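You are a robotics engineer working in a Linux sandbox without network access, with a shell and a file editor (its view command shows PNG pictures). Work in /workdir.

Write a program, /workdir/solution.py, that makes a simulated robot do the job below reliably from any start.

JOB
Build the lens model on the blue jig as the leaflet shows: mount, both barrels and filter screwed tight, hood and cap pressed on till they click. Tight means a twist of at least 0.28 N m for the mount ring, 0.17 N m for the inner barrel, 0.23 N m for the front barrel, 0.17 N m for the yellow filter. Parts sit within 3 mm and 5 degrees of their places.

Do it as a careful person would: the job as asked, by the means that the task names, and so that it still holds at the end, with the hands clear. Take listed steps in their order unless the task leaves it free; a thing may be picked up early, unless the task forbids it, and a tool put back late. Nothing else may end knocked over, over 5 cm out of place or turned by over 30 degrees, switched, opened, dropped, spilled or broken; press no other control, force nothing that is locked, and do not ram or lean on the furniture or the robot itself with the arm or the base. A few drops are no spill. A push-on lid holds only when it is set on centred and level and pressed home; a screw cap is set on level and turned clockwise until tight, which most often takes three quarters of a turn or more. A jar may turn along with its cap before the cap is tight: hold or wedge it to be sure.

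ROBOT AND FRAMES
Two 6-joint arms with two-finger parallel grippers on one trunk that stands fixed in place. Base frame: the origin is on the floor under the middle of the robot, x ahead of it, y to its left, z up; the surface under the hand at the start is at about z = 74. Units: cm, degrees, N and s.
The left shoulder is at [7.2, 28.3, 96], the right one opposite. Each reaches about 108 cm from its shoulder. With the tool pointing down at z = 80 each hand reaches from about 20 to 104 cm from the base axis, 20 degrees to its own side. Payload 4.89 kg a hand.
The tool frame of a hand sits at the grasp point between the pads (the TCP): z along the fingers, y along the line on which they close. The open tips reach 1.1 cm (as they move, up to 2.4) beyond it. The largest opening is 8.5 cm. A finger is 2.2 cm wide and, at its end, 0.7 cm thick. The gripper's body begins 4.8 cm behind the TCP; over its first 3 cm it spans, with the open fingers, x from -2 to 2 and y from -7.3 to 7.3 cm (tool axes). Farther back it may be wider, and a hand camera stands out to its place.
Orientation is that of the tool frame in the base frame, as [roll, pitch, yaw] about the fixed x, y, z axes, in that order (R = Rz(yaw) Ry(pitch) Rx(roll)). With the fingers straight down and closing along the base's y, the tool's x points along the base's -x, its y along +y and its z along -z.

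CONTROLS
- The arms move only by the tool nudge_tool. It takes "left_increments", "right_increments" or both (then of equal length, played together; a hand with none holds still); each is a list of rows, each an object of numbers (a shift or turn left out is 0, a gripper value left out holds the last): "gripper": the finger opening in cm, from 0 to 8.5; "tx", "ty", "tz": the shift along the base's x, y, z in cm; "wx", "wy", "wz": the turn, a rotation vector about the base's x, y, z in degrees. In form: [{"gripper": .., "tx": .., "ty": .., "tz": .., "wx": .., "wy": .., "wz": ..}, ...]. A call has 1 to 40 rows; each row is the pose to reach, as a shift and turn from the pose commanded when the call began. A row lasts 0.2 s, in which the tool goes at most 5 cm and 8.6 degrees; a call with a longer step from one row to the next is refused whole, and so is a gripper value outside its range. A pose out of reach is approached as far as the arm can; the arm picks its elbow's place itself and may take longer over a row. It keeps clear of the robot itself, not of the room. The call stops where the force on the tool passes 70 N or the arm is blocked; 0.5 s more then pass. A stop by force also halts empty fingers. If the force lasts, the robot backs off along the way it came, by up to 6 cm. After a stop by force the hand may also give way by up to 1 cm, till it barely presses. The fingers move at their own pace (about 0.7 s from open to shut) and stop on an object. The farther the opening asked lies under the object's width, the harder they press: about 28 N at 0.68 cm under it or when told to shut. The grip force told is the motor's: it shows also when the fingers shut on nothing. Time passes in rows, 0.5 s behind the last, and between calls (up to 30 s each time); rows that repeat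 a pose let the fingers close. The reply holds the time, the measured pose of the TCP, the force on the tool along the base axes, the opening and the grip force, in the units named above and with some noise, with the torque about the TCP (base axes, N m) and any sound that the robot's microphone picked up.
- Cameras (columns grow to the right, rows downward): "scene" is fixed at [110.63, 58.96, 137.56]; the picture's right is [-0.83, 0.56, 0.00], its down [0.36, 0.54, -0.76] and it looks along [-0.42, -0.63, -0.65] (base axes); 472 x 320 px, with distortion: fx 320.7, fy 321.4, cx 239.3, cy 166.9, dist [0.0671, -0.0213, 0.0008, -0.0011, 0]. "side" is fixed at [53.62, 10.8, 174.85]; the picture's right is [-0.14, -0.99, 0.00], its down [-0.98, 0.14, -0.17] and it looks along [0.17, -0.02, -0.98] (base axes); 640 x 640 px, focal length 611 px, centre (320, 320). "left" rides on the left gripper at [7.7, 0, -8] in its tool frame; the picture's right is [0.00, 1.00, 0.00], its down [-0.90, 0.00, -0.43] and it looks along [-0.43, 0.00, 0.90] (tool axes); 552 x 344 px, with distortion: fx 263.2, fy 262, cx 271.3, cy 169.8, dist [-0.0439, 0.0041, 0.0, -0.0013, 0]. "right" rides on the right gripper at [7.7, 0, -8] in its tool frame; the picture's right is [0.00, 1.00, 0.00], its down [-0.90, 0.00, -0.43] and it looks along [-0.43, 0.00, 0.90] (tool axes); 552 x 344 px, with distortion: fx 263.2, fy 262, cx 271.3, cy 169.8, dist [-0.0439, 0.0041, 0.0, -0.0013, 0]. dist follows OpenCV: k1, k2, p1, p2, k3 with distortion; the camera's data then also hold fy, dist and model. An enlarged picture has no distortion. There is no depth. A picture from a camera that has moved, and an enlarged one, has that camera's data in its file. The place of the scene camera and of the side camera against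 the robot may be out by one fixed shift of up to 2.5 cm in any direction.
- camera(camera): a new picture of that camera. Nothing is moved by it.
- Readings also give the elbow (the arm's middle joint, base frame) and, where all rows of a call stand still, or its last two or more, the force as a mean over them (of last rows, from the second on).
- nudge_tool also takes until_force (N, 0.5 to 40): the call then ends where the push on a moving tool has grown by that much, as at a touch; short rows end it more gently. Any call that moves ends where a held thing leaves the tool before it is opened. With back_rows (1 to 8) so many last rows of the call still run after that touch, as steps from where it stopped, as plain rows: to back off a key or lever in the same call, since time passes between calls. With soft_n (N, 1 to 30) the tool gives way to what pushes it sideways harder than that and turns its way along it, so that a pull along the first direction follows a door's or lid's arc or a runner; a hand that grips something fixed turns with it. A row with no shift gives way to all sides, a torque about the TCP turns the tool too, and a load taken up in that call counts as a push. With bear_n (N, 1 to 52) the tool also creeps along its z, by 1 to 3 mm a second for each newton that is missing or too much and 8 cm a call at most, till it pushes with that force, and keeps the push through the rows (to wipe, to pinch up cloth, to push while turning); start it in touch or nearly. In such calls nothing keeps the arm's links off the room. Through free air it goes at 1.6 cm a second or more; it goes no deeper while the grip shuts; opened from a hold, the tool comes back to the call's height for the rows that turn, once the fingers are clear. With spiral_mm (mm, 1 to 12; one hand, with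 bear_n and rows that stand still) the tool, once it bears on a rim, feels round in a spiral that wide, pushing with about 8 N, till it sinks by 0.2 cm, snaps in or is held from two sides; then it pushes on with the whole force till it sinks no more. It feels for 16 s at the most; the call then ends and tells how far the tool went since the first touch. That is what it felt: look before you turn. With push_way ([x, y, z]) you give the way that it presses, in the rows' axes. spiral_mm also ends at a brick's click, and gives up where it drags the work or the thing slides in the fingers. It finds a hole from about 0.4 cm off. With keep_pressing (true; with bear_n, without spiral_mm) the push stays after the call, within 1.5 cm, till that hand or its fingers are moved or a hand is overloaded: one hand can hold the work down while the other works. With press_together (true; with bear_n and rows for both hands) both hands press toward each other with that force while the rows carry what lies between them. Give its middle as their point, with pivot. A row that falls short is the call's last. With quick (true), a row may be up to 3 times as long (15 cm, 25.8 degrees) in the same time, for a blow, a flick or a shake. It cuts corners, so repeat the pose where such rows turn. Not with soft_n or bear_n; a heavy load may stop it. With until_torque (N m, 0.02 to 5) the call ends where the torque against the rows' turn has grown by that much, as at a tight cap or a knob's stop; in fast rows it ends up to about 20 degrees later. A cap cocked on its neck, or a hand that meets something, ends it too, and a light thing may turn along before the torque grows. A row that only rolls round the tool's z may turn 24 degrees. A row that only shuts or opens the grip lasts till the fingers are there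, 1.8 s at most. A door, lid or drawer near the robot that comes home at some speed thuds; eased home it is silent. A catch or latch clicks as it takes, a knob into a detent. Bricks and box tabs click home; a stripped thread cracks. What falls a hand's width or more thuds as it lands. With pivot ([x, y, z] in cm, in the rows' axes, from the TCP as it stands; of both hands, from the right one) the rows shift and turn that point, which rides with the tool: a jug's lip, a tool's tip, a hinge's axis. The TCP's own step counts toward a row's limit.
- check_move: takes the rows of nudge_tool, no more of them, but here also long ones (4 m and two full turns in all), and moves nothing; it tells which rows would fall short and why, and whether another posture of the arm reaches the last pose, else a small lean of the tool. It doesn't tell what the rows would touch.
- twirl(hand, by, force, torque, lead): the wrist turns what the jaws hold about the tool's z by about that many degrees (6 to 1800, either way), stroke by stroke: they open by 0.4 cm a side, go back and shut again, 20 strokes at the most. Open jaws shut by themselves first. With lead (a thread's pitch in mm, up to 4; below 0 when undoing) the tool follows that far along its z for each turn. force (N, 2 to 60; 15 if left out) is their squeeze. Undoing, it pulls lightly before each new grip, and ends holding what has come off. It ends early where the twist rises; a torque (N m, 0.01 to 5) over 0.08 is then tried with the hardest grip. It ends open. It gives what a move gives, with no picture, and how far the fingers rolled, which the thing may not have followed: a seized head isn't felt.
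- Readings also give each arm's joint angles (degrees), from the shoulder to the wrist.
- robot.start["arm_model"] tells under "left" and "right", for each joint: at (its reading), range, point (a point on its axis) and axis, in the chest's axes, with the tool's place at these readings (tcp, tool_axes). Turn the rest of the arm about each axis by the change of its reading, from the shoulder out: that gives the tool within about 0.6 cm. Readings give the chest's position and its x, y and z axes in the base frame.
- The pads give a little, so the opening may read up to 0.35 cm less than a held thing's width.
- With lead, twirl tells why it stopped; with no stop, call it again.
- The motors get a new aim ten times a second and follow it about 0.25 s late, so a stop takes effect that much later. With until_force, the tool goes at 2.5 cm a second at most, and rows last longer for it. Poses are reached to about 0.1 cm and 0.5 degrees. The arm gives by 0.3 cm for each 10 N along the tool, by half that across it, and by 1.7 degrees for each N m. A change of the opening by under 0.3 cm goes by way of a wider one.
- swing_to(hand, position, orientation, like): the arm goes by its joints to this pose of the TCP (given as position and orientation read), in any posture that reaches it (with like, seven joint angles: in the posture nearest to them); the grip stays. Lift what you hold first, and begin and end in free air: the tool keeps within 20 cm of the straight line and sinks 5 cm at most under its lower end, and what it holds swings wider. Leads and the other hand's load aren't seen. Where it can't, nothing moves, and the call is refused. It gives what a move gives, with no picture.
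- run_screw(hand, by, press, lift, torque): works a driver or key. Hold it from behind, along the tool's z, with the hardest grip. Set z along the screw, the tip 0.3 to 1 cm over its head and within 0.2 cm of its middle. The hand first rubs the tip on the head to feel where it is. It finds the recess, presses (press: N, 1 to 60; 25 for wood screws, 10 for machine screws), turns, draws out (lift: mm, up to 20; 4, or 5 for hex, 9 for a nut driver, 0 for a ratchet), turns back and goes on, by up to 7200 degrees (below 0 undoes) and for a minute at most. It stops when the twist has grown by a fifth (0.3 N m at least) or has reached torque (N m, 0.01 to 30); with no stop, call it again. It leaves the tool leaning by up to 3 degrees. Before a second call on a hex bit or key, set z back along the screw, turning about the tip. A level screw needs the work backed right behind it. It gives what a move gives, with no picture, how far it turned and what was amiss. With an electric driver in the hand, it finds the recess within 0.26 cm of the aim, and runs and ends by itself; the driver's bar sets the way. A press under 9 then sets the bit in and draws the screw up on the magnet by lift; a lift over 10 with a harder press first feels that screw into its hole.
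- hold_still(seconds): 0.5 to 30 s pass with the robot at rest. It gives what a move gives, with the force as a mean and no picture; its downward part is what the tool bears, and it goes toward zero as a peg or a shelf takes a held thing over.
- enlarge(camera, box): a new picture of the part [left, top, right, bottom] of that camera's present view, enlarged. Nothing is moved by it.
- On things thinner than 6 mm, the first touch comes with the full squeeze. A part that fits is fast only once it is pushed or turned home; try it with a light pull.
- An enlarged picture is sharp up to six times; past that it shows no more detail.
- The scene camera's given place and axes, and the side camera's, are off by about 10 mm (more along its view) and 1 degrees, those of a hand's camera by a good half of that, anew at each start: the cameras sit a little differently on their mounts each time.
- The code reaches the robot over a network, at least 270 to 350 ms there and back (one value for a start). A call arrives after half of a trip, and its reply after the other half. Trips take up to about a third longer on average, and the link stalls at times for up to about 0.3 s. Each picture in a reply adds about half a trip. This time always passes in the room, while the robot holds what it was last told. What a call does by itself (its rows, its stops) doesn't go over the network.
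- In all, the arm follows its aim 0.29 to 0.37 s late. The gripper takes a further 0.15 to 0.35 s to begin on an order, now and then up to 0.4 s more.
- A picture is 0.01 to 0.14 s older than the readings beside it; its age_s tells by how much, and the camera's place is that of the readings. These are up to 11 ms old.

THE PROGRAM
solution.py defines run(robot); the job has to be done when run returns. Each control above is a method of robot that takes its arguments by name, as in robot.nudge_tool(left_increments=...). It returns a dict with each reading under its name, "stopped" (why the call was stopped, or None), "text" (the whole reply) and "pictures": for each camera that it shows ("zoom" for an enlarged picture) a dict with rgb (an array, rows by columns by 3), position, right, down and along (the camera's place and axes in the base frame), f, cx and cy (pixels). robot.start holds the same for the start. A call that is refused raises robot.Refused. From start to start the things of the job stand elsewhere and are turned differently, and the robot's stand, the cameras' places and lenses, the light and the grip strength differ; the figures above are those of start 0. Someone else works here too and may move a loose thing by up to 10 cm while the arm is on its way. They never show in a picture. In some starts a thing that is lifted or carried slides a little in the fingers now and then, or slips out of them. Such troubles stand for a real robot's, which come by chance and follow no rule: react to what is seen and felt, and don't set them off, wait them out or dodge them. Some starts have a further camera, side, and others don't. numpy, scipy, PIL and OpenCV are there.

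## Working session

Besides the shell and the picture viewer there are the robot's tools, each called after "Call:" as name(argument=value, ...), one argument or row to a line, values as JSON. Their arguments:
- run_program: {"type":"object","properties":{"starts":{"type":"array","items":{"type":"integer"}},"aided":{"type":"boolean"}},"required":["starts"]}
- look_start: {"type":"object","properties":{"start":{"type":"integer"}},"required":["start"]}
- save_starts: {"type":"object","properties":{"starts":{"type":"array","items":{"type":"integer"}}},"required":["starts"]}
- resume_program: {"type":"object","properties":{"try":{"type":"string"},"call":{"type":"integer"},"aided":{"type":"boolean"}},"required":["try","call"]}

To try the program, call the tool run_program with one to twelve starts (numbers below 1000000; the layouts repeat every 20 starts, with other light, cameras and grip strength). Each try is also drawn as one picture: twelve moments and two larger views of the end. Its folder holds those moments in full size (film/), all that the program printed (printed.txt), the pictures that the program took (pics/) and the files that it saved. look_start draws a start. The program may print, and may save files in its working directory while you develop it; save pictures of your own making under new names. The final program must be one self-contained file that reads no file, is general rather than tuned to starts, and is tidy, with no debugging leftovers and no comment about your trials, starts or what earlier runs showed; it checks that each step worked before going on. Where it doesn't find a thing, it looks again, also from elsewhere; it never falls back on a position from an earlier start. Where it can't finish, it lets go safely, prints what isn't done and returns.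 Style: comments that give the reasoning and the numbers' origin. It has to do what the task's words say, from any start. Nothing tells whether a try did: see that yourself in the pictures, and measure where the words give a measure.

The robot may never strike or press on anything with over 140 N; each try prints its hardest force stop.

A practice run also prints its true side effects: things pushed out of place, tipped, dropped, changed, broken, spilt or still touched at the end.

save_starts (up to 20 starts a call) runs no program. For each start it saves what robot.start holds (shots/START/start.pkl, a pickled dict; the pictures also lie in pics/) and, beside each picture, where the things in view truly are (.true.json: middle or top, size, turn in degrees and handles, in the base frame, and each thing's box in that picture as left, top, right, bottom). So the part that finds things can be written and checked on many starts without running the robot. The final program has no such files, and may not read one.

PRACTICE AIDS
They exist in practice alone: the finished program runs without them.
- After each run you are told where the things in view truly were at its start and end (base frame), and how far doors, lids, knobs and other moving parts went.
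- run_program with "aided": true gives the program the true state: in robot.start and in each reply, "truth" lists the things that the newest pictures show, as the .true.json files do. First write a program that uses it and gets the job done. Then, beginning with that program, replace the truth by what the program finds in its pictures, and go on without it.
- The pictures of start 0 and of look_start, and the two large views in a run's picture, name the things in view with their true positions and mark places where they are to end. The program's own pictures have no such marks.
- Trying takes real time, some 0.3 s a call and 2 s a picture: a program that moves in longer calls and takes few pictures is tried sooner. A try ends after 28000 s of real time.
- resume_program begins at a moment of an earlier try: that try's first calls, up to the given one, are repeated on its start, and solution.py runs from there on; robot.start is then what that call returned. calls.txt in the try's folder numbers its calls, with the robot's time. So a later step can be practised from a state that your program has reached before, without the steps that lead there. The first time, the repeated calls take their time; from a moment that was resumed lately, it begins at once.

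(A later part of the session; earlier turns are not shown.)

```bash
cd /workdir && cat src/c_hand.py src/d_bench.py src/z_dev.py
```

```text
class Hand:
    """One arm with its gripper and camera."""

    def __init__(self, robot, name):
        self.robot, self.name = robot, name
        self.mount_error = np.zeros(6)  # shift (cm) and turn (degrees) of the camera, in its own axes
        self.doubt = 0.9                # how far off the camera may be, till it is calibrated
        self.table_colour = None
        self.heard = ''
        model = robot.start['arm_model'][name]
        joints, axes = np.array(model['point']), np.array(model['axis'])
        self.base = joints[0] + robot.start['chest position']
        self.side = (joints[6] - joints[0]) @ axes[1]
        self.arm_length = sum(np.linalg.norm(np.cross(joints[b] - joints[a], axes[1])) for a, b in ((1, 3), (3, 4)))
        self.wrist_link = abs((joints[6] - joints[5]) @ axes[5])
        self.tool_length = abs((model['tcp'] - joints[5]) @ axes[6])
        self.read(robot.start)
        self.aim = self.pose
        self.first_view = View(robot.start['pictures'][name], self)
        self.first_position, self.first_axes = self.position, self.axes

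    def read(self, reply):
        self.reply = reply
        self.heard += str(reply.get('heard', ''))
        self.opening = reply[self.name + '_grip_width']
        self.position = np.array(reply[self.name + '_position'])
        self.axes = Rotation.from_euler('xyz', reply[self.name + '_orientation'], degrees=True).as_matrix()
        tilt = np.cross(self.axes[:, 2], UP)
        tilt = np.degrees(tilt) / np.sinc(np.arcsin(np.linalg.norm(tilt)) / np.pi)
        self.pose = np.r_[self.position, tilt[:2], turn_of(turn(-tilt) @ self.axes @ DOWN)[2]]
        # Of the yaws that are a whole turn apart, keep the one that the wrist is really wound to.
        wound = self.bearing(self.position) + self.posture(self.pose)[1]
        self.pose[5] = wound + wrap(self.pose[5] - wound)

    def bearing(self, point):
        """The heading of the arm's plane when the wrist stands over a point."""
        offset = point[..., :2] - self.base[:2]
        aside = np.arcsin(np.clip(self.side / np.linalg.norm(offset, axis=-1), -1, 1))
        return np.degrees(np.arctan2(offset[..., 1], offset[..., 0]) - aside)

    def posture(self, pose):
        """By how many cm the arm could stretch farther in this pose, the roll of its last joint, and the forearm's end."""
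        axes = axes_of(pose)
        wrist = pose[..., :3] - self.tool_length * axes[..., 2]
        link = np.cross(axes[..., 2], heading(self.bearing(wrist) + 90))
        link /= np.linalg.norm(link, axis=-1, keepdims=True)
        span = wrist - self.wrist_link * link - self.base
        roll = np.arctan2(-(axes[..., 1] * link).sum(-1), -(axes[..., 0] * link).sum(-1))
        return self.arm_length - np.sqrt((span ** 2).sum(-1) - self.side ** 2), np.degrees(roll), span + self.base

    def reaches(self, pose):
        """With the elbow still bent by 15 degrees, the roll 5 degrees inside its stops at 175, and the forearm over the parts."""
        spare, roll, forearm = self.posture(pose)
        return ((spare > 0.7) & (abs(roll) < 170) & (abs(pose[..., 5] - self.bearing(pose) - roll) < 90)
                & (forearm[..., 2] > TABLE + 12))

    def play(self, poses, grip=None, **options):
        """Runs through the poses, one a row. Tells whether something stopped the hand."""
        while len(poses):
            # A call holds 40 rows, and its turns have to stay under half a turn to be unambiguous.
            steps = np.c_[poses[:, :3] - self.aim[:3], turn_of(axes_of(poses) @ axes_of(self.aim).T)]
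            count = min(40, (np.maximum.accumulate(np.linalg.norm(steps[:, 3:], axis=1)) < 160).sum())
            rows = [dict(zip(('tx', 'ty', 'tz', 'wx', 'wy', 'wz'), step)) for step in steps[:count].tolist()]
            if grip is not None:
                rows = [dict(row, gripper=float(grip)) for row in rows]
            self.read(self.robot.nudge_tool(**{self.name + '_increments': rows}, **options))
            # Rows count from the last commanded pose, which isn't told. After a plain move it lies between
            # the pose asked for and the one read (which scatters by 0.6 mm); otherwise it is where the hand is.
            goal, poses = poses[count - 1], poses[count:]
            plain = not self.reply['stopped'] and 'bear_n' not in options and np.linalg.norm((self.pose - goal)[:3]) < 0.6
            self.aim = (self.pose + goal) / 2 if plain else self.pose
            if self.reply['stopped']:
                return True
        return False

    def move(self, *goals, pace=4.5, grip=None):
        """Goes through free air, slowing into each goal so that no corner is cut."""
        poses = [self.aim]
        for goal in goals:
            start = poses[-1]
            poses += list(leg(start, goal, pace))[:-1]
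            rest = goal - poses[-1]
            poses += [goal - share * rest for share in ((0.4, 0.12, 0.03, 0) if np.linalg.norm(rest[:3]) > 1 else (0,))]
        if self.play(np.array(poses[1:]), grip) or np.linalg.norm((self.pose - goals[-1])[:3]) > 1.0:
            raise Setback(f'the {self.name} hand did not get through ({self.reply["stopped"] or "out of reach"})')

    def settle(self, goal, within):
        """Corrects the pose till the readings agree with it to within that many cm and 0.4 degrees of tilt."""
        for _ in range(5):
            if np.linalg.norm((self.pose - goal)[:3]) < within and np.linalg.norm((self.pose - goal)[3:5]) < 0.4:
                break
            self.move(goal, pace=0.8)

    def feel(self, goal, pace=0.2, force=4.0, **options):
        """Goes on till it touches. A stop acts 0.3 s late: at 0.2 cm a row that is 0.3 cm or 10 N more."""
        return self.play(leg(self.aim, goal, pace), until_force=force, **options)

    def bear(self, force, rows=5, **options):
        self.play(np.tile(self.aim, (rows, 1)), bear_n=force, **options)

    def grip(self, opening):
        self.play(np.tile(self.aim, (2, 1)), opening)

    def twirl(self, degrees, torque):
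        """Turns what stands between the fingers, following its thread. Gives how far they rolled and whether it got tight."""
        self.read(self.robot.twirl(hand=self.name, by=degrees, force=25, torque=torque, lead=float(np.sign(degrees)) * LEAD))
        self.aim = self.pose
        return abs(float(str(self.reply['fingers rolled']).split()[0])), 'rose to the torque' in self.reply['text']

    def overview(self):
        view = View(self.robot.camera(camera=self.name)['pictures'][self.name], self)
        for *centre, radius in hand_shape(self.opening)[:12]:
            view.hide_ball(self.position + self.axes @ centre, radius + self.doubt)
        return view

    def look(self, point, radius):
        """An enlarged picture of what lies within radius of a point."""
        # The camera rides on the hand, so the point shows where it would have in the first picture.
        view = self.first_view
        point = self.first_position + self.first_axes @ self.axes.T @ (point - self.position)
        half = view.focal[0] * radius / ((point - view.origin) @ view.axes[:, 2]) * view.size / view.size[1]
        half = np.minimum(half, view.size / 2)
        middle = np.clip(view.project(point), half, view.size - half)
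        box = np.r_[middle - half, middle + half].round().astype(int).tolist()
        return View(self.robot.enlarge(camera=self.name, box=box)['pictures']['zoom'], self)


class Bench:
    """What is known of the table: where things stand, and how much room they leave a hand."""

    def __init__(self):
        self.table = TABLE
        self.jig = None      # the point of the table under the jig's axis
        self.leaflet = None  # the middle of its foot edge, and the heading in which it leans back
        self.feet = {}       # where the loose parts stand
        self.built = []

    def area(self, step):
        """A grid over all of the table that an arm can reach."""
        return grid_over((30, -52), (118, 58), self.table, step)

    def seat(self, part):
        return self.jig + (JIG.height + part.seat) * UP

    def top(self):
        return max([self.table + JIG.height] + [self.seat(part)[2] + part.height for part in self.built])

    def leaflet_corners(self):
        foot, back = self.leaflet
        profile = (-0.5 * heading(back), LEAFLET_DEPTH * heading(back), LEAFLET_HEIGHT * (UP + LEAFLET_SLOPE * heading(back)))
        return np.array([foot + side * LEAFLET_WIDTH / 2 * heading(back + 90) + corner for side in (-1, 1) for corner in profile])

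    def posts(self, parts):
        """The model built so far and these loose parts as upright cylinders: foot, radius and the level of the top."""
        return [(self.jig, 2.9, self.top())] + [(self.feet[part], part.radius, self.table + part.height) for part in parts]

    def mask(self, view, parts=()):
        """Sets aside the leaflet, whose drawings look like parts, the model and these loose parts."""
        view.hide(self.leaflet_corners())
        for foot, radius, top in self.posts(parts):
            circle = foot + (radius + 0.2) * heading(np.arange(0, 360, 30))
            view.hide(np.r_[circle, circle + (top - self.table) * UP])
        return view

    def room(self, centres, radii, skip=None):
        """The gap between each ball and the nearest thing on the table, the part skip excepted."""
        plate = (self.jig, JIG.radius * np.sqrt(2), self.table + 1.0)
        posts = [plate] + self.posts(part for part in self.feet if part is not skip)
        outside = [np.stack([apart(centres, foot) - radius, centres[..., 2] - top], -1) for foot, radius, top in posts]
        foot, back = self.leaflet
        depth, side, height = np.moveaxis((centres - foot) @ turn(back * UP), -1, 0)
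        face = (LEAFLET_SLOPE * height - depth) / np.hypot(1, LEAFLET_SLOPE)
        outside.append(np.stack([face, abs(side) - LEAFLET_WIDTH / 2, height - LEAFLET_HEIGHT], -1))
        gaps = [np.linalg.norm(np.maximum(out, 0), axis=-1) + np.minimum(out.max(-1), 0) for out in outside]
        return np.min(gaps, axis=0) - radii

    def hand_room(self, poses, opening, skip=None, load=None):
        """For each pose, the least gap left by the hand and by the part that it holds."""
        balls = hand_shape(opening)
        if load is not None:
            ring = (load.part.radius - 0.3) * heading(np.arange(0, 360, 45))
            rings = load.foot + np.r_[ring + 0.3 * UP, ring + (load.part.height - 0.3) * UP] @ load.axes.T
            balls = np.r_[balls, np.c_[rings, np.full(len(rings), 0.3)]]
        centres = poses[:, None, :3] + balls[:, :3] @ np.swapaxes(axes_of(poses), 1, 2)
        return self.room(centres, balls[:, 3], skip).min(1)

    def route(self, hand, goal, opening, load=None):
        """The shortest of a few ways to the goal that keeps 1.5 cm from everything, or comes nearest to that."""
        start, away = hand.aim, -heading(self.leaflet[1])
        high = max(start[2], goal[2])
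        ways = [[goal], [with_z(start, high), goal], [with_z(goal, high), goal]]
        for share in (0.4, 0.55, 0.7, 0.8):
            corner = with_z(start + share * (goal - start), start[2])
            ways.append([corner, with_z(corner, high), goal])
        for z in (high, max(high, self.top() + 5)):
            for first, last in ((0, 0), (0, 12), (12, 0), (12, 12), (22, 22)):
                ways.append([with_z(start, z), shifted(with_z(start, z), first * away), shifted(with_z(goal, z), last * away),
                             with_z(goal, z), goal])
        # An outstretched hand can't rise where it is; it has to come in first.
        for pull in (8, 16):
            inner_start, inner_goal = (shifted(pose, -pull * heading(hand.bearing(pose))) for pose in (start, goal))
            ways += [[inner_start, with_z(inner_start, high), goal], [with_z(inner_goal, high), inner_goal, goal]]

        def cost(way):
            poses = np.concatenate([leg(a, b, 1.0) for a, b in zip([start] + way, way) if abs(b - a).max() > 0.01] + [goal[None]])
            spare, roll, _ = hand.posture(poses)
            lack = np.r_[1.5 - self.hand_room(poses, opening, load=load), 3 * (0.6 - spare), abs(roll) - 171]
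            # A part is carried no higher than it has to be: 2 cm more height weigh as much as the way itself.
            height = (poses[:, 2] - min(start[2], goal[2])).sum() / 2 if load else 0
            return (np.maximum(lack, 0) ** 2).sum() + 0.01 * (len(poses) + height)

        way = min(ways, key=cost)
        return [b for a, b in zip([start] + way, way[:-1]) if abs(b - a).max() > 0.01 and abs(b - goal).max() > 0.01] + [goal]

    def place_parts(self, views, wanted):
        """Finds the wanted parts in the pictures.

        Look-alikes, such as the two lens cells, are told apart by giving each its own spot so that the scores' sum is greatest.
        """
        grid = self.area(0.18)
        scores = np.array([match(views, part, grid) for part in wanted])
        best = scores.max(0)
        # No two parts stand closer than 3 cm (17 steps), middle to middle.
        spots = np.argwhere((best == maximum_filter(best, 25)) & (best > 0.25))
        nearby = np.array([maximum_filter(score, 13)[tuple(spots.T)] for score in scores])
        for part in wanted:
            self.feet.pop(part, None)
        for row, column in zip(*linear_sum_assignment(nearby, maximize=True)):
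            if nearby[row, column] > 0.3:
                score = np.where(apart(grid, grid[tuple(spots[column])]) < 1.6, scores[row], 0)
                self.feet[wanted[row]] = grid[np.unravel_index(score.argmax(), score.shape)]


# ---------------------------------------------------------------- development wrapper
import pickle, time, inspect, traceback
np.set_printoptions(precision=2, suppress=True, linewidth=200)
DEV = dict(views=[], log=open('log.txt', 'w', buffering=1), t0=time.time(), job=None, tag='', calls=0)
TRUE_NAME = {'focus ring': 'ribbed focus ring'}
def note(*a):
    j = DEV['job']
    t = max(h.reply['time_s'] for h in j.hands) if j else 0
    print(f'[{t:6.1f} {time.time()-DEV["t0"]:5.0f}]', *a, file=DEV['log'])
def true_things():
    j = DEV['job']
    if 'truth' not in j.robot.start: return {}
    return {t['name']: t for t in DEV.get('truth', [])}
def _wrap(cls, name, after):
    f = getattr(cls, name) if cls else globals()[name]
    def g(*a, **k):
        try:
            r = f(*a, **k)
        except Setback as e:
            note('  !!', name, e); raise
        after(r, *a, **k); return r
    if cls: setattr(cls, name, g)
    else: globals()[name] = g
def _keep(v, h, *a):
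    caller = [f.function for f in inspect.stack()[2:5]]
    j = DEV['job']; held = j.hold and (j.hold.part.name, j.hold.foot.copy())
    DEV['views'].append(dict(picture=v.picture, hand=h.name, position=h.position, axes=h.axes, opening=h.opening, caller=caller, part=DEV['tag'],
        mount_error=h.mount_error.copy(), table_colour=h.table_colour, args=a, held=held, upright=j.hold and j.hold.axes, truth=true_things(), time=h.reply['time_s'],
        jig=None if j.bench.jig is None else j.bench.jig.copy(), top=None if j.bench.jig is None else j.bench.top(),
        leaflet=j.bench.leaflet, feet={p.name: f for p, f in j.bench.feet.items()}, built=len(j.bench.built)))
    note('   picture', len(DEV['views']) - 1, caller[0])
_wrap(Hand, 'look', _keep); _wrap(Hand, 'overview', _keep)
def _played(r, h, poses, grip=None, **o):
    if r or o or 'heard' in h.reply or grip == 0:
        note('   play', h.name, o, 'grip', grip, 'pose', h.pose, 'off', (h.pose - poses[-1])[:3], 'F', h.reply[h.name + '_force'], 'w', h.opening, h.reply[h.name + '_grip_force'], (h.reply['stopped'] or '')[:110], h.reply.get('heard', ''))
_wrap(Hand, 'play', _played)
_wrap(Hand, 'settle', lambda r, h, goal, w: note('   settled', h.pose - goal))
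def _fit(r, view, part, foot, axes=np.eye(3), free=(0, 1)):
    if part is not JIG:
        t = true_things().get(TRUE_NAME.get(part.name, part.name))
        note('   fit', part.name, free, r[0], 'change', (r[0] - foot) @ axes, turn_of(axes.T @ r[1])[:2], f'support {r[2]:.2f}', ('true', t['centre'], t['foot_top_z'], t['tilt']) if t else '')
_wrap(None, 'fit_rims', _fit)
_wrap(None, 'best_match', lambda r, v, part, near, span: part is not JIG and note('   match', part.name, f'{r[0]:.2f}', r[1], 'moved', (r[1] - near)[:2]))
_wrap(None, 'fit_camera', lambda r, h, v, f: note('camera', h.name, h.mount_error, r))
def _pose(r, views, part, spot, rise):
    t = true_things().get(TRUE_NAME.get(part.name, part.name))
    note('POSE', part.name, len(views), 'spot', spot, f'score {r[0]:.2f}', r[1], f'tilt {np.degrees(np.arccos(r[2][2])):.0f}', ('true', t['centre'], t['foot_top_z'], t['tilt']) if t else '')
_wrap(None, 'find_pose', _pose)
_wrap(None, 'find_strays', lambda r, *a: note('strays', [x[:2] for x in r]))
_wrap(None, 'find_jig', lambda r, *a: note('jig', r))
_wrap(None, 'find_leaflet', lambda r, *a: note('leaflet', r))
_wrap(Bench, 'place_parts', lambda r, b, v, w: note('parts', ' '.join(f'{p.name[:5]} {f[0]:.1f},{f[1]:.1f}' for p, f in b.feet.items()), 'missing', [p.name for p in w if p not in b.feet]))
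def _route(r, b, h, goal, opening, load=None):
    poses = np.concatenate([leg(a, c, 1.0) for a, c in zip([h.aim] + r, r)])
    room = b.hand_room(poses, opening, load=load).min()
    if room < 1.0 or len(r) > 3: note('   route', h.name, h.aim, '->', goal, len(r), f'room {room:.2f}')
_wrap(Bench, 'route', _route)
_wrap(Job, 'choose_grasp', lambda r, j, part: note('grasp', part.name, r[0].name, r[1], r[2], 'room', j.bench.hand_room(r[1][None], opening_for(part), skip=part)))
_wrap(Job, 'feel_height', lambda r, j, h: note('table', j.bench.table))
_wrap(Job, 'set_down', lambda r, j: note('set down'))
for _n in ('pick', 'set_on', 'screw', 'press', 'prepare', 'search'): _wrap(Job, _n, lambda *a: None)
_add = Job.add
def _add2(j, part):
    DEV['tag'] = part.name; note('=====', part.name); return _add(j, part)
Job.add = _add2
_init = Job.__init__
def _init2(j, robot):
    _init(j, robot); DEV['job'] = j
Job.__init__ = _init2
class _Spy:
    def __init__(s, robot): s._r = robot; s.start = robot.start; s.Refused = robot.Refused
    def __getattr__(s, n):
        def call(**k):
            DEV['calls'] += 1
            r = getattr(s._r, n)(**k)
            if n in ('camera', 'enlarge') and 'truth' in r: DEV['truth'] = r['truth']
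            if n == 'twirl':
                note('   twirl', k['by'], r[k['hand']+'_position'], r[k['hand']+'_orientation'], [l for l in r['text'].split('\n') if not l.startswith(('left', 'right', 'chest', 'time_s'))])
            return r
        return call
_run = run
def run(robot):
    try:
        _run(_Spy(robot))
    except Exception:
        note(traceback.format_exc()); print(traceback.format_exc()[-600:])
    note('end')
    for v in DEV['views']:
        v['picture'] = dict(v['picture'], rgb=cv2.imencode('.png', v['picture']['rgb'])[1])
    pickle.dump(DEV['views'], open('views.pkl', 'wb'))
```

```bash
cd /workdir && head -c 29000 src/e_job.py
```

```text
def pad_pose(part, point, yaw, lean, floor):
    """The pose that has the pads on the part at a point, or as much higher as keeps the fingers over the level floor."""
    pose = pose_at(point, yaw, lean, yaw)
    slant = np.radians(abs(lean))
    # That point lies 0.8 cm up the pad; a leaning finger's lowest corner is half its width (1.1 cm) to the side.
    pose[2] = max(point[2], floor + 0.8 * np.cos(slant) + 1.1 * np.sin(slant))
    return shifted(pose, (0.8 - tip_length(2 * part.radius)) * axes_of(pose)[:, 2])


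def grasp_pose(part, foot, yaw, lean=0.0):
    """The pose that holds a part standing at foot."""
    return pad_pose(part, foot, yaw, lean, foot[2] + part.tips)


def opening_for(part):
    """0.7 cm of air on either side."""
    return 2 * part.radius + 1.4


@dataclass
class Hold:
    """A part in a hand."""
    hand: Hand
    part: Part
    foot: np.ndarray    # its foot and its axes in the tool's frame
    axes: np.ndarray
    source: np.ndarray  # where it stood
    first_seen: np.ndarray = None  # what a look at it gave before it was lifted
    first_support: float = 0.0

    def place(self):
        return self.hand.position + self.hand.axes @ self.foot, self.hand.axes @ self.axes


class Job:
    def __init__(self, robot):
        self.robot = robot
        self.hands = [Hand(robot, 'left'), Hand(robot, 'right')]
        self.bench = Bench()
        self.hold = None
        self.rolled = 0.0  # how far the part in work has been screwed
        self.done = []

    # Moving about

    def travel(self, hand, goal, grip=None):
        """Takes a hand to a pose in free air, after the other has made way."""
        for other in self.hands:
            if other is not hand:
                self.park(other)
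        self.go(hand, goal, grip)

    def go(self, hand, goal, grip=None):
        load = self.hold if self.hold and self.hold.hand is hand else None
        way = [goal] if self.bench.jig is None else self.bench.route(hand, goal, max(hand.opening, grip or 0), load)
        hand.move(*way, pace=3.0 if load else 4.5, grip=grip)

    def park(self, hand):
        """In front of its own shoulder, above the leaflet's top, the hand is out of everything's way."""
        home = pose_at([50, hand.base[1], self.bench.table + 30])
        if apart(hand.pose, home) > 3:
            self.go(hand, home, 8.5)

    def nearest_hand(self, point):
        return min(self.hands, key=lambda hand: apart(hand.base, point))

    def hover_z(self):
        """At this height the fingertips pass 1.5 cm over the tallest loose part."""
        return self.bench.table + 8.0

    # Finding things

    def survey(self, round_number=0):
        """Pictures of the whole table from 30 cm up, which clears the leaflet. Each round looks from other places."""
        views = []
        spread = (0, 8, -8, 15)[round_number % 4]
        for hand, y in zip(self.hands, (24 + spread, -12 - spread)):
            for x, lean in ((46, 0), (64, 0), (82, 12)):
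                self.travel(hand, pose_at([x - abs(spread) / 2, y, self.bench.table + 30], 0, lean), 8.5)
                views.append(hand.overview())
            # The fingers take up the lowest third of a picture. The rest is mostly table, or else floor in one of the three.
            colours = [np.median(view.picture['rgb'][:view.size[1] * 3 // 5], axis=(0, 1)) for view in views[-3:]]
            hand.table_colour = np.median(colours, axis=0).astype(np.float32)
        return views

    def look_round(self, hand, point, radius, stations):
        """Enlarged pictures of a point. A station is the wrist's roll and the point's place in the tool's frame.

        The hand leans as far as the arm's reach or the leaflet demands.
        """
        bearing, views = hand.bearing(point), []
        for roll, place in stations:
            for lean in range(0, 50, 5):
                pose = pose_at(point, bearing + roll, lean, bearing)
                pose[:3] -= axes_of(pose) @ place
                if hand.reaches(pose) and self.bench.hand_room(pose[None], 8.5)[0] > 1.5:
                    self.travel(hand, pose, 8.5)
                    views.append(hand.look(point, radius))
                    break
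        return views

    def calibrate(self, hand):
        """Views the jig's ring from all round and from several heights."""
        stations = ((0, (0, 0, 7)), (-65, (1, 4, 17)), (-130, (0, 0, 7)), (-20, (0, -5, 19)), (65, (0, -3, 11)), (130, (0, 2, 8)))
        views = self.look_round(hand, self.bench.jig + JIG.height * UP, 5.0, stations)
        jig, support = fit_camera(hand, views, self.bench.jig) if len(views) > 3 else (None, 0)
        if support < 0.5:
            raise Setback(f'the {hand.name} camera does not make out the ring of the jig')
        hand.doubt = 0.15
        return jig, views

    def feel_height(self, hand):
        """Touches the jig's ring with both fingertips, which gives the table's height in the arm's own terms."""
        opening = 4.0
        pose = pose_at(self.bench.jig + (JIG.height + tip_length(opening)) * UP, hand.aim[5])
        self.travel(hand, shifted(pose, 3 * UP), opening)
        if not hand.feel(shifted(pose, -3 * UP), 0.15, 3.0):
            raise Setback('the jig is not felt where it was seen')
        hand.bear(4, 3)
        self.bench.table = self.bench.jig[2] = hand.position[2] - tip_length(hand.opening) - JIG.height
        hand.move(with_z(hand.aim, self.hover_z()))

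    def prepare(self, round_number):
        bench = self.bench
        views = self.survey(round_number)
        jig, blue = find_jig(views, bench.area(0.3))
        *leaflet, paper = find_leaflet(views, bench.area(0.3))
        if blue < 0.2 or paper < 0.25:
            raise Setback('the jig or the leaflet is not found')
        bench.jig, bench.leaflet = jig, leaflet
        near, far = sorted(self.hands, key=lambda hand: apart(hand.base, jig))
        bench.jig, near_views = self.calibrate(near)
        self.feel_height(near)
        bench.jig = fit_camera(near, near_views, bench.jig)[0]
        if apart(self.calibrate(far)[0], bench.jig) > 0.25:
            raise Setback('the two cameras disagree on the place of the jig')
        bench.leaflet = find_leaflet(views, bench.area(0.3))[:2]
        bench.place_parts([bench.mask(view) for view in views], PARTS)

    def examine(self, part, spot, on_model=False):
        """The part's middle and axis if it lies at the spot, from slanting views all round that show both its ends."""
        bench, hand = self.bench, self.nearest_hand(spot)
        rise = bench.top() - spot[2] + 0.3 if on_model else 2.0
        stations = [(roll, (-4, 0, 9)) for roll in (-135, -45, 45, 135)]
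        views = self.look_round(hand, spot + (rise + part.height) / 2 * UP, part.radius + 3.5, stations)
        if len(views) < 2:
            return None
        if not on_model:
            views = [bench.mask(view, bench.feet) for view in views]
        score, middle, axis = find_pose(views, part, spot, rise)
        # A part scores 0.3 to 0.55 on its own outline.
        return (middle, axis) if score > 0.24 else None

    def locate(self, part):
        """Looks over the table again for all that is loose, then closely at each place where this part may be."""
        bench = self.bench
        for round_number in range(4):
            views = [bench.mask(view) for view in self.survey(round_number)]
            bench.place_parts(views, [loose for loose in PARTS if loose not in bench.built])
            spots = [bench.feet.pop(part)] if part in bench.feet else []
            spots += find_strays([bench.mask(view, bench.feet) for view in views], part, bench.area(0.3))
            for spot, on_model in [(spot, False) for spot in spots] + [(bench.seat(part), True)]:
                found = self.examine(part, spot, on_model)
                if found:
                    return found
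        raise GiveUp(f'the {part.name} is nowhere to be seen')

    def search(self, part):
        """Finds a part that has fallen or gone, and sees to it that it stands upright, on the table or on its seat."""
        for _ in range(5):
            middle, axis = self.locate(part)
            foot = middle - part.height / 2 * axis
            if axis[2] > np.cos(np.radians(6)):
                if abs(foot[2] - self.bench.table) < 0.35:
                    self.bench.feet[part] = at(foot, self.bench.table)
                    return
                if np.linalg.norm(foot - self.bench.seat(part) - part.travel / 2 * UP) < 0.2 + part.travel / 2:
                    self.bench.built.append(part)
                    return
            print(f'the {part.name} does not stand as it should; setting it upright')
            self.turn_up(part, middle, axis)
        raise Setback(f'the {part.name} does not stay upright')

    def sight(self, hand, part):
        """Measures a part from close above, and makes sure that it is that part and stands upright."""
        foot = self.bench.feet.pop(part)
        view = hand.look(foot + part.height * UP, part.radius + 2)
        score, foot = best_match(view, part, foot, 1.8)
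        if score < 0.5:
            # It may have been moved; the whole picture takes in about 10 cm round the hand.
            score, foot = best_match(self.bench.mask(hand.overview()), part, foot, 11)
            if score < 0.5:
                raise Setback(f'the {part.name} is not where it was')
            self.bench.feet[part] = foot
            return False
        self.bench.feet[part] = fit_rims(view, part, foot)[0]
        return True

    # Picking up and putting down

    def reaches_model(self, hand, part):
        pose = grasp_pose(part, at(self.bench.jig, self.bench.top() + 3), hand.bearing(self.bench.jig))
        return hand.reaches(pose)

    def grasps(self, hand, part, foot, lean):
        """The hand's grasps of a part at this lean that it reaches, from above as well, with the room that each leaves."""
        poses = np.array([grasp_pose(part, foot, hand.bearing(foot) + roll, sign * lean)
                          for sign in ((1, -1) if lean else (1,)) for roll in range(-165, 166, 11)])
        above = np.array([with_z(pose, max(pose[2] + 4.5, self.hover_z())) for pose in poses])
        poses = poses[hand.reaches(poses) & hand.reaches(above)]
        return poses, self.bench.hand_room(poses, opening_for(part), skip=part) if len(poses) else np.zeros(0)

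    def detour(self, hand, pose):
        """A small cost for way and turn, and a large one for reaching over 15 cm into the other arm's half."""
        return apart(pose, hand.aim) / 100 + abs(pose[5] - hand.aim[5]) / 400 + max(0, -np.sign(hand.base[1]) * pose[1] - 15)

    def choose_grasp(self, part):
        """The hand and pose to take a part with, and whether it can go straight onto the model from there.

        For that the fingers must point straight down. A part that no hand can take so is first brought nearer.
        """
        options = []
        for hand in self.hands:
            for lean in range(0, 41, 5):
                direct = lean == 0 and self.reaches_model(hand, part)
                for pose, room in zip(*self.grasps(hand, part, self.bench.feet[part], lean)):
                    # Room beyond 1.2 cm gains nothing. A leaning hand sees best with its camera on the upper side.
                    camera_low = axes_of(pose)[2, 0] < -0.05
                    cost = (6 * max(0, 1.2 - room) ** 2 + (0 if direct else 2) + lean / 10 + camera_low * lean / 20
                            + self.detour(hand, pose))
                    options.append((cost, hand, pose, direct))
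        if not options:
            raise Setback(f'the {part.name} is out of reach')
        return min(options, key=lambda option: option[0])[1:]

    def pick(self, part):
        """Takes a part off the table. Tells whether the hand can set it on the model as it holds it."""
        for _ in range(4):
            hand, pose, direct = self.choose_grasp(part)
            before = self.bench.feet[part]
            self.travel(hand, with_z(pose, max(pose[2] + 3, self.hover_z())), opening_for(part))
            if self.sight(hand, part) and apart(self.bench.feet[part], before) < 0.8:
                break
        else:
            del self.bench.feet[part]
            raise Setback(f'the {part.name} is not seen clearly')
        foot = self.bench.feet.pop(part)
        self.take(hand, shifted(pose, foot - before), part, foot, np.eye(3))
        # The pads give unevenly, which leaves the part up to 1 mm off their middle.
        self.hold.first_seen, self.hold.first_support = self.look_at_hold()
        self.hold.foot[1] = np.clip(self.hold.first_seen[1], -0.12, 0.12)
        hand.move(with_z(hand.aim, max(hand.aim[2] + 5.5, self.hover_z())), pace=1.5)
        return direct

    def take(self, hand, pose, part, foot, axes):
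        """From above the pose, feels down round the part and shuts the fingers on it."""
        above = with_z(pose, hand.aim[2])
        hand.move(with_z(pose, min(above[2], pose[2] + part.height + 1.0)), pace=1.5)
        if hand.feel(pose, 0.4, 6.0):
            # The thinnest parts stand 0.7 cm above the fingertips, so a stop much higher is on a part, not beside one.
            if hand.position[2] > pose[2] + 0.55:
                hand.move(above)
                raise Setback(f'something is under the fingers at the {part.name}')
            pose = with_z(pose, max(pose[2], hand.position[2] + 0.1))
        hand.settle(pose, 0.13)
        hand.grip(0)
        # The fingers centre the part between them; along x it stays where it was.
        middle = (foot + part.height / 2 * axes[:, 2] - hand.position) @ hand.axes * [1, 0, 1]
        axes = hand.axes.T @ axes
        self.hold = Hold(hand, part, middle - part.height / 2 * axes[:, 2], axes, foot)
        if abs(hand.opening - 2 * part.radius) > 0.3:
            self.let_go()
            raise Setback(f'the fingers missed the {part.name}')

    def turn_up(self, part, middle, axis):
        """Takes a fallen part across its width with the hand leaning toward its top, and sets it down leaning the other way.

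        That turns it by up to 100 degrees, so a part that is upside down takes two goes.
        """
        tilt, options = np.degrees(np.arccos(axis[2])), []
        floor = middle[2] - part.rest_height(axis) + (part.tips if tilt < 45 else 0.25)
        ways = [np.degrees(np.arctan2(axis[1], axis[0]))] if 8 < tilt < 172 else range(0, 360, 15)
        for hand, way, lean, winding in product(self.hands, ways, range(LEANS[0], LEANS[1] + 1, 10), (-360, 0, 360)):
            for yaw in [way] * (lean <= 0) + [way - 180] * (lean >= 0):
                pose = pad_pose(part, middle, yaw + winding, lean, floor)
                if abs(lean) > tilt + 5 or not (hand.reaches(pose) and hand.reaches(shifted(pose, 7 * UP))):
                    continue
                left = max(0, tilt - abs(lean) - (LEANS[1] if yaw == way else -LEANS[0]))
                room = self.bench.hand_room(pose[None], opening_for(part))[0]
                options.append((6 * max(0, 1.2 - room) ** 2 + left / 10 + abs(lean) / 50 + self.detour(hand, pose), hand, pose))
        if not options:
            raise GiveUp(f'the {part.name} has fallen out of reach')
        _, hand, pose = min(options, key=lambda option: option[0])
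        self.travel(hand, shifted(pose, 7 * UP), opening_for(part))
        self.take(hand, pose, part, middle - part.height / 2 * axis, Rotation.align_vectors([axis], [UP])[0].as_matrix())
        if hand.feel(shifted(pose, 7 * UP), 0.5, 12.0):
            raise Setback(f'the {part.name} does not come along')
        self.set_down()

    def let_go(self):
        """Opens the fingers and rises till their tips are over the part, and over the model if they are at it."""
        hand, part, foot = self.hold.hand, self.hold.part, self.hold.place()[0]
        top = max(foot[2] + part.height, self.bench.top() if apart(foot, self.bench.jig) < 3 else 0)
        hand.grip(opening_for(part))
        self.hold = None
        hand.move(with_z(hand.aim, max(top + 3.5, self.hover_z())), pace=2.0)

    def look_at_hold(self):
        """Where the picture shows the held part's foot, in the tool's frame, and how much of its rims fits."""
        hold, (foot, axes) = self.hold, self.hold.place()
        view = hold.hand.look(foot + hold.part.height * UP, hold.part.radius + 1.2)
        seen, _, support = fit_rims(view, hold.part, foot, axes)
        return (seen - hold.hand.position) @ hold.hand.axes, support

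    def check_hold(self):
        """Compares the part in the fingers with how it looked there before it was lifted.

        The fit repeats to within 1 mm, and a tilt of 10 degrees halves the length of rim that fits.
        """
        seen, support = self.look_at_hold()
        if support < 0.6 * self.hold.first_support or np.linalg.norm(seen - self.hold.first_seen) > 0.17:
            raise Setback(f'the {self.hold.part.name} has shifted in the fingers')

    def set_down(self):
        """Stands the held part on the nearest free spot from which a hand can take it straight onto the model."""
        hand, part, axis, bench = self.hold.hand, self.hold.part, self.hold.axes[:, 2], self.bench
        middle = self.hold.foot + part.height / 2 * axis
        lean = np.clip(np.degrees(np.arctan2(-axis[0], -axis[2])), *LEANS)
        # The table is convex, so what lies between the things on it is table too.
        known = [bench.jig + 14 * heading(angle) for angle in range(0, 360, 45)] + [self.hold.source] + list(bench.feet.values())
        outline = cv2.convexHull(np.float32([point[:2] for point in known]))
        spots = bench.area(1.5).reshape(-1, 3)
        spots = spots[bench.room(spots, part.radius) > 3.0]
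        for spot in spots[np.argsort(apart(spots, hand.position) + 0.3 * apart(spots, bench.jig))]:
            if cv2.pointPolygonTest(outline, spot[:2].tolist(), False) < 0:
                continue
            takers = [self.grasps(taker, part, spot + heading(taker.bearing(spot)), 0)[1]
                      for taker in self.hands if self.reaches_model(taker, part) and spot[1] * np.sign(taker.base[1]) > -15]
            if not any((room > 1.2).any() for room in takers):
                continue
            for swing in (0, 20, -20, 45, -45, 90, -90, 135, -135):
                pose = pose_at(spot, hand.aim[5] + swing, lean, hand.aim[5] + swing)
                pose[:3] += part.rest_height(axes_of(pose) @ axis) * UP - axes_of(pose) @ middle
                above = shifted(pose, 5.5 * UP)
                if hand.reaches(pose) and hand.reaches(above) and bench.hand_room(pose[None], opening_for(part))[0] > 1.2:
                    self.travel(hand, above)
                    hand.feel(shifted(pose, 1.5 * UP), 0.5)
                    hand.feel(shifted(pose, -0.8 * UP), 0.15, 3.0)
                    bench.feet[part] = at(hand.position + hand.axes @ middle, bench.table)
                    self.let_go()
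                    return
        raise Setback(f'there is no free spot for the {part.name}')

    # Building

    def over_seat(self, z):
        """The pose that holds the part's foot on the model's axis at height z."""
        pose = pose_at(at(self.bench.jig, z), self.yaw_at_model(self.hold.hand))
        return shifted(pose, -axes_of(pose) @ self.hold.foot)

    def yaw_at_model(self, hand):
        bearing = hand.bearing(self.bench.jig)
        return bearing + np.clip(hand.aim[5] - bearing, -150, 150)

    def set_on(self):
        """Lowers the held part onto its seat, lets go of it and looks whether it stands there."""
        hand, part, bench = self.hold.hand, self.hold.part, self.bench
        self.travel(hand, self.over_seat(bench.top() + 1.6))
        for second_try in (False, True):
            self.check_hold()
            hand.move(self.over_seat(bench.top() + 0.5), pace=0.6)
            hand.settle(self.over_seat(bench.top() + 0.5), 0.1)
            seated = self.over_seat(bench.seat(part)[2] + part.travel)
            # The fits leave about 0.5 mm of play, as much as the arm scatters, so the hand yields sideways.
            hand.feel(shifted(seated, -0.35 * UP), 0.2, 8.0, soft_n=1)
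            if second_try and hand.position[2] > seated[2] + 0.2:
                hand.bear(8, spiral_mm=4)
            if hand.position[2] < seated[2] + 0.2:
                break
            hand.move(self.over_seat(bench.top() + 1.6), pace=0.5)
        else:
            raise Setback(f'the {part.name} does not go down onto its seat')
        if part.clicks:
            hand.bear(15)
        self.let_go()
        # The camera looks on at a slant, so a part that sits too high shows as far off to the side.
        foot = bench.seat(part) + (part.travel if part.twist else 0) * UP
        seen, _, support = fit_rims(hand.look(foot + part.height * UP, part.radius + 1.5), part, foot)
        if support < 0.28 or apart(seen, foot) > 0.22:
            raise Setback(f'the {part.name} is not seen on its seat')
        bench.built.append(part)

    def hand_at_model(self):
        """The hand that is over the model; if none is, the nearer one is brought there."""
        hand = min(self.hands, key=lambda hand: apart(hand.pose, self.bench.jig))
        if apart(hand.pose, self.bench.jig) > 0.5 or np.linalg.norm(hand.pose[3:5]) > 3:
            hand = self.nearest_hand(self.bench.jig)
            self.travel(hand, pose_at(at(self.bench.jig, self.bench.top() + 3.5), self.yaw_at_model(hand)))
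        return hand

    def screw(self, part):
        """Turns the part till it stops, with half as much twist again as the job asks for."""
        hand, torque = self.hand_at_model(), 1.5 * part.twist + 0.02
        for _ in range(4):
            pose = grasp_pose(part, self.bench.seat(part) + 0.1 * UP, self.yaw_at_model(hand))
            hand.move(pose, pace=1.5, grip=opening_for(part))
            hand.settle(pose, 0.08)
            rolled, tight = hand.twirl(1440, torque)
            self.rolled += rolled
            if tight:
                break
        if tight and self.rolled < 0.6 * part.angle:
            # Tight so soon, it sits askew on its thread and has to come off again.
            hand.twirl(-self.rolled - 90, 2 * torque)
            hand.grip(opening_for(part))
            tight, self.rolled = False, 0.0
        hand.move(with_z(hand.aim, self.bench.top() + 3.5), pace=2.0)
        if not tight:
            self.bench.built.remove(part)
            raise Setback(f'the {part.name} does not screw home')

    def clicked(self):
        return any('snap' in hand.heard for hand in self.hands)

    def press(self, part):
        """Unless the part has clicked already, pushes on its rim with both fingertips, harder each time."""
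        for force in (22, 35):
            if self.clicked():
                return
            hand, opening = self.hand_at_model(), 2 * part.radius - 1.0
            pose = pose_at(self.bench.seat(part) + (part.height + tip_length(opening)) * UP, self.yaw_at_model(hand))
            hand.move(shifted(pose, 1.5 * UP), pace=1.0, grip=opening)
            hand.feel(pose)
            hand.bear(force, 8)
            hand.move(shifted(pose, 1.5 * UP), pace=1.0)
        if not self.clicked():
            self.bench.built.remove(part)
            raise Setback(f'the {part.name} does not click')

    def add(self, part):
        """One step of the leaflet, from wherever an earlier go at it ended."""
        bench = self.bench
        if part not in bench.feet and part not in bench.built:
            self.search(part)
        if part not in bench.built:
            if not self.pick(part):
                self.set_down()
                if not self.pick(part):
                    raise Setback(f'the {part.name} cannot be taken straight from above')
            self.set_on()
        if part.twist:
            self.screw(part)
        if part.clicks:
            self.press(part)

    # Setbacks

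    def empty_hand(self):
        """Sets down a part that is still held after a setback. How it then stands has to be seen anew."""
        if self.hold is None:
            return
        hand, part = self.hold.hand, self.hold.part
        if abs(hand.opening - 2 * part.radius) > 0.5:
            self.hold = None
            return
        if apart(hand.pose, self.bench.jig) < 3:
            clear = hand.aim[2] + max(0, self.bench.top() + 1.6 - self.hold.place()[0][2])
            if hand.feel(with_z(hand.aim, clear), 0.5, 12.0):
                self.let_go()  # it is stuck on the model, and is not torn off
                return
        self.set_down()
        del self.bench.feet[part]

    def insist(self, step, tries):
        for number in range(tries):
            try:
                self.empty_hand()
                return step(number)
            except (Setback, self.robot.Refused) as setback:
                print(setback)
        raise GiveUp(f'no success in {tries} goes')

    def build(self):
        self.insist(self.prepare, 4)
        for part in PARTS:
            self.rolled = 0.0
            for hand in self.hands:
                hand.heard = ''
            self.insist(lambda _: self.add(part), 12)
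            self.done.append(part)

    def withdraw(self):
        """Leaves nothing in the fingers, if need be by lowering it where it is, and takes both hands clear."""
        with suppress(GiveUp):
            self.insist(lambda _: None, 2)
        with suppress(Setback, self.robot.Refused):
            if self.hold:
                self.hold.hand.feel(with_z(self.hold.hand.aim, self.bench.table), 0.3)
                self.let_go()
        for hand in self.hands:
            with suppress(Setback, self.robot.Refused):
                self.park(hand)


def run(robot):
    job = Job(robot)
    try:
        job.build()
    except GiveUp as reason:
        print(f'Giving up: {reason}. Not done:', ', '.join(part.name for part in PARTS if part not in job.done))
    job.withdraw()
```

```bash
cd /workdir && tail -c +29001 src/e_job.py; cat work/exp3.py
```

```text
def _exp(robot):
    j = Job(robot); b = j.bench
    j.insist(j.prepare, 2)
    k = int(np.argmin(abs(np.array([-17.0, -28.1, -2.8, -18.5, -22.3, 7.0]) - b.feet[PARTS[1]][1])))
    def attempt(f):
        try: f()
        except Exception as e:
            print('  failed', repr(e)[:150]); note(traceback.format_exc()); j.empty_hand()
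    for part in (PARTS[(k + SHIFT) % 6], PARTS[6 + (k + 2 * SHIFT) % 6]):
        DEV['tag'] = part.name
        for target in (60, 170):
            note('=====', part.name, 'knock to', target)
            def knock():
                if part not in b.feet: j.search(part)
                middle, axis = j.examine(part, b.feet.pop(part))
                for n in range(3):
                    j.turn_up(part, middle, -axis)
                    spot = b.feet.pop(part)
                    if target < 100: break
                    middle, axis = j.examine(part, spot) or j.locate(part)
                    if axis[2] < -0.98 or part in PARTS[3:6]: break
            attempt(knock)
            note('===== recover', part.name, 'call', DEV['calls'])
            attempt(lambda: j.search(part))
_run = _exp
```

```bash
cd /workdir && ls runs | tail -20; grep -n -i -B8 -A14 "farther" runs/016_start11/log.txt | cut -c1-260 | head -80; cat work/lib.py; cat work/t7.py
```

```text
014_start10
014_start11
014_start12
014_start13
014_start15
014_start16
014_start17
014_start18
014_start19
014_start23
014_start24
014_start25
015_start15
015_start16
016_start11
016_start13
016_start15
016_start16
016_start17
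016_start18
98-              ~~~~~~~~~~~~~~~~~~~~~^^^^^^^^^^^^^^^^^^^^^^^^^^^^^^^^^^^^^^^^^^^^^^^^
99-  File "solution.py", line 1264, in call
100-    r = getattr(s._r, n)(**k)
103-           ~~~~~~~~~~~~^^
106:Refused: row 1 steps farther than a row can; nothing moved
107-
108-[ 284.5   378] Traceback (most recent call last):
109-  File "solution.py", line 1287, in attempt
110-    try: f()
111-         ~^^
112-  File "solution.py", line 1305, in <lambda>
113-    attempt(lambda: j.search(part))
114-                    ~~~~~~~~^^^^^^
115-  File "solution.py", line 1207, in g
116-    r = f(*a, **k)
117-  File "solution.py", line 857, in search
118-    self.turn_up(part, middle, axis)
119-    ~~~~~~~~~~~~^^^^^^^^^^^^^^^^^^^^
120-  File "solution.py", line 974, in turn_up
--
141-              ~~~~~~~~~~~~~~~~~~~~~^^^^^^^^^^^^^^^^^^^^^^^^^^^^^^^^^^^^^^^^^^^^^^^^
142-  File "solution.py", line 1264, in call
143-    r = getattr(s._r, n)(**k)
146-           ~~~~~~~~~~~~^^
149:Refused: row 1 steps farther than a row can; nothing moved
150-
151-During handling of the above exception, another exception occurred:
152-
153-Traceback (most recent call last):
154-  File "solution.py", line 1273, in run
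155-    _run(_Spy(robot))
156-    ~~~~^^^^^^^^^^^^^
157-  File "solution.py", line 1305, in _exp
158-    attempt(lambda: j.search(part))
159-    ~~~~~~~^^^^^^^^^^^^^^^^^^^^^^^^
160-  File "solution.py", line 1289, in attempt
161-    print('  failed', repr(e)[:150]); note(traceback.format_exc()); j.empty_hand()
162-                                                                    ~~~~~~~~~~~~^^
163-  File "solution.py", line 1142, in empty_hand
import pickle, time, glob, sys
exec(open('/workdir/work/core.py').read())
np.set_printoptions(precision=2,suppress=True,linewidth=200)
PART={p.name:p for p in PARTS}
class FH: pass
def views_of(run):
    out=[]
    for d in pickle.load(open(f'/workdir/runs/{run}/views.pkl','rb')):
        h=FH(); h.__dict__.update(d); h.name=d['hand']; h.doubt=0.15
        v=View(dict(d['picture'],rgb=cv2.imdecode(d['picture']['rgb'],1)),h); v.d=d; v.run=run; v.index=len(out); v.kind=d['caller'][0]; v.part=PART.get(d['part'])
        if 'dist' in d['picture']:
            for *c,r in hand_shape(h.opening)[:12]: v.hide_ball(h.position+h.axes@c,r+h.doubt)
        out.append(v)
    return out
def draw(v,part,foot,axes=np.eye(3),col=(0,255,0),im=None):
    im=v.picture['rgb'].copy() if im is None else im
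    for r,z in part.rims:
        for u in v.project(foot+z*axes[:,2]+r*heading(np.arange(0,360,10))@axes.T): cv2.circle(im,tuple(u.round().astype(int).tolist()),1,col,-1)
    return im
def sheet(ims,cols,w=368,path='/workdir/work/m.png'):
    h=w*344//552
    ims=[cv2.resize(i,(w,h),interpolation=cv2.INTER_AREA) for i in ims]
    while len(ims)%cols: ims.append(np.zeros_like(ims[0]))
    cv2.imwrite(path,np.vstack([np.hstack(ims[i:i+cols]) for i in range(0,len(ims),cols)])[...,::-1])
__name__='x'
exec(open('/workdir/work/t6.py').read())
G=groups(sys.argv[1]); rng=np.random.default_rng(1)
for k,g in enumerate(G):
    if len(sys.argv)>2 and str(k) not in sys.argv[2:]: continue
    p=g[0].part; t=g[0].d['truth'].get(TN.get(p.name,p.name))
    spot=at(t['centre'] if t else g[0].d['args'][0],74.0)+rng.uniform(-1.8,1.8,3)*[1,1,0]
    t0=time.time(); s,m,a=find_pose(g,p,spot,2.0); dt=time.time()-t0
    # best flipped score
    sc=g[0].focal[0]/np.linalg.norm(g[0].origin-spot); F=[edge_field(v,.04*sc) for v in g]
    m2,a2=m+(p.rims[0][1]+p.under[0][1]-p.height)*a,-a
    for b in (.15,.08,.05,.03):
        M=m2+b*rng.uniform(0,1,(1500,1))*rng.normal(size=(1500,3)); A=unit(a2+b/p.radius*rng.uniform(0,1,(1500,1))*rng.normal(size=(1500,3)))
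        S=outline_score(g,F,p,M,A); m2,a2=M[S.argmax()],A[S.argmax()]
    print(k,p.name,t and t['tilt'],f'tilt {np.degrees(np.arccos(a[2])):.0f} way {np.degrees(np.arctan2(a[1],a[0])):.0f} score {s:.2f} flipped {S.max():.2f}', (m-t['centre']) if t else m, f'{dt:.1f}s')
```

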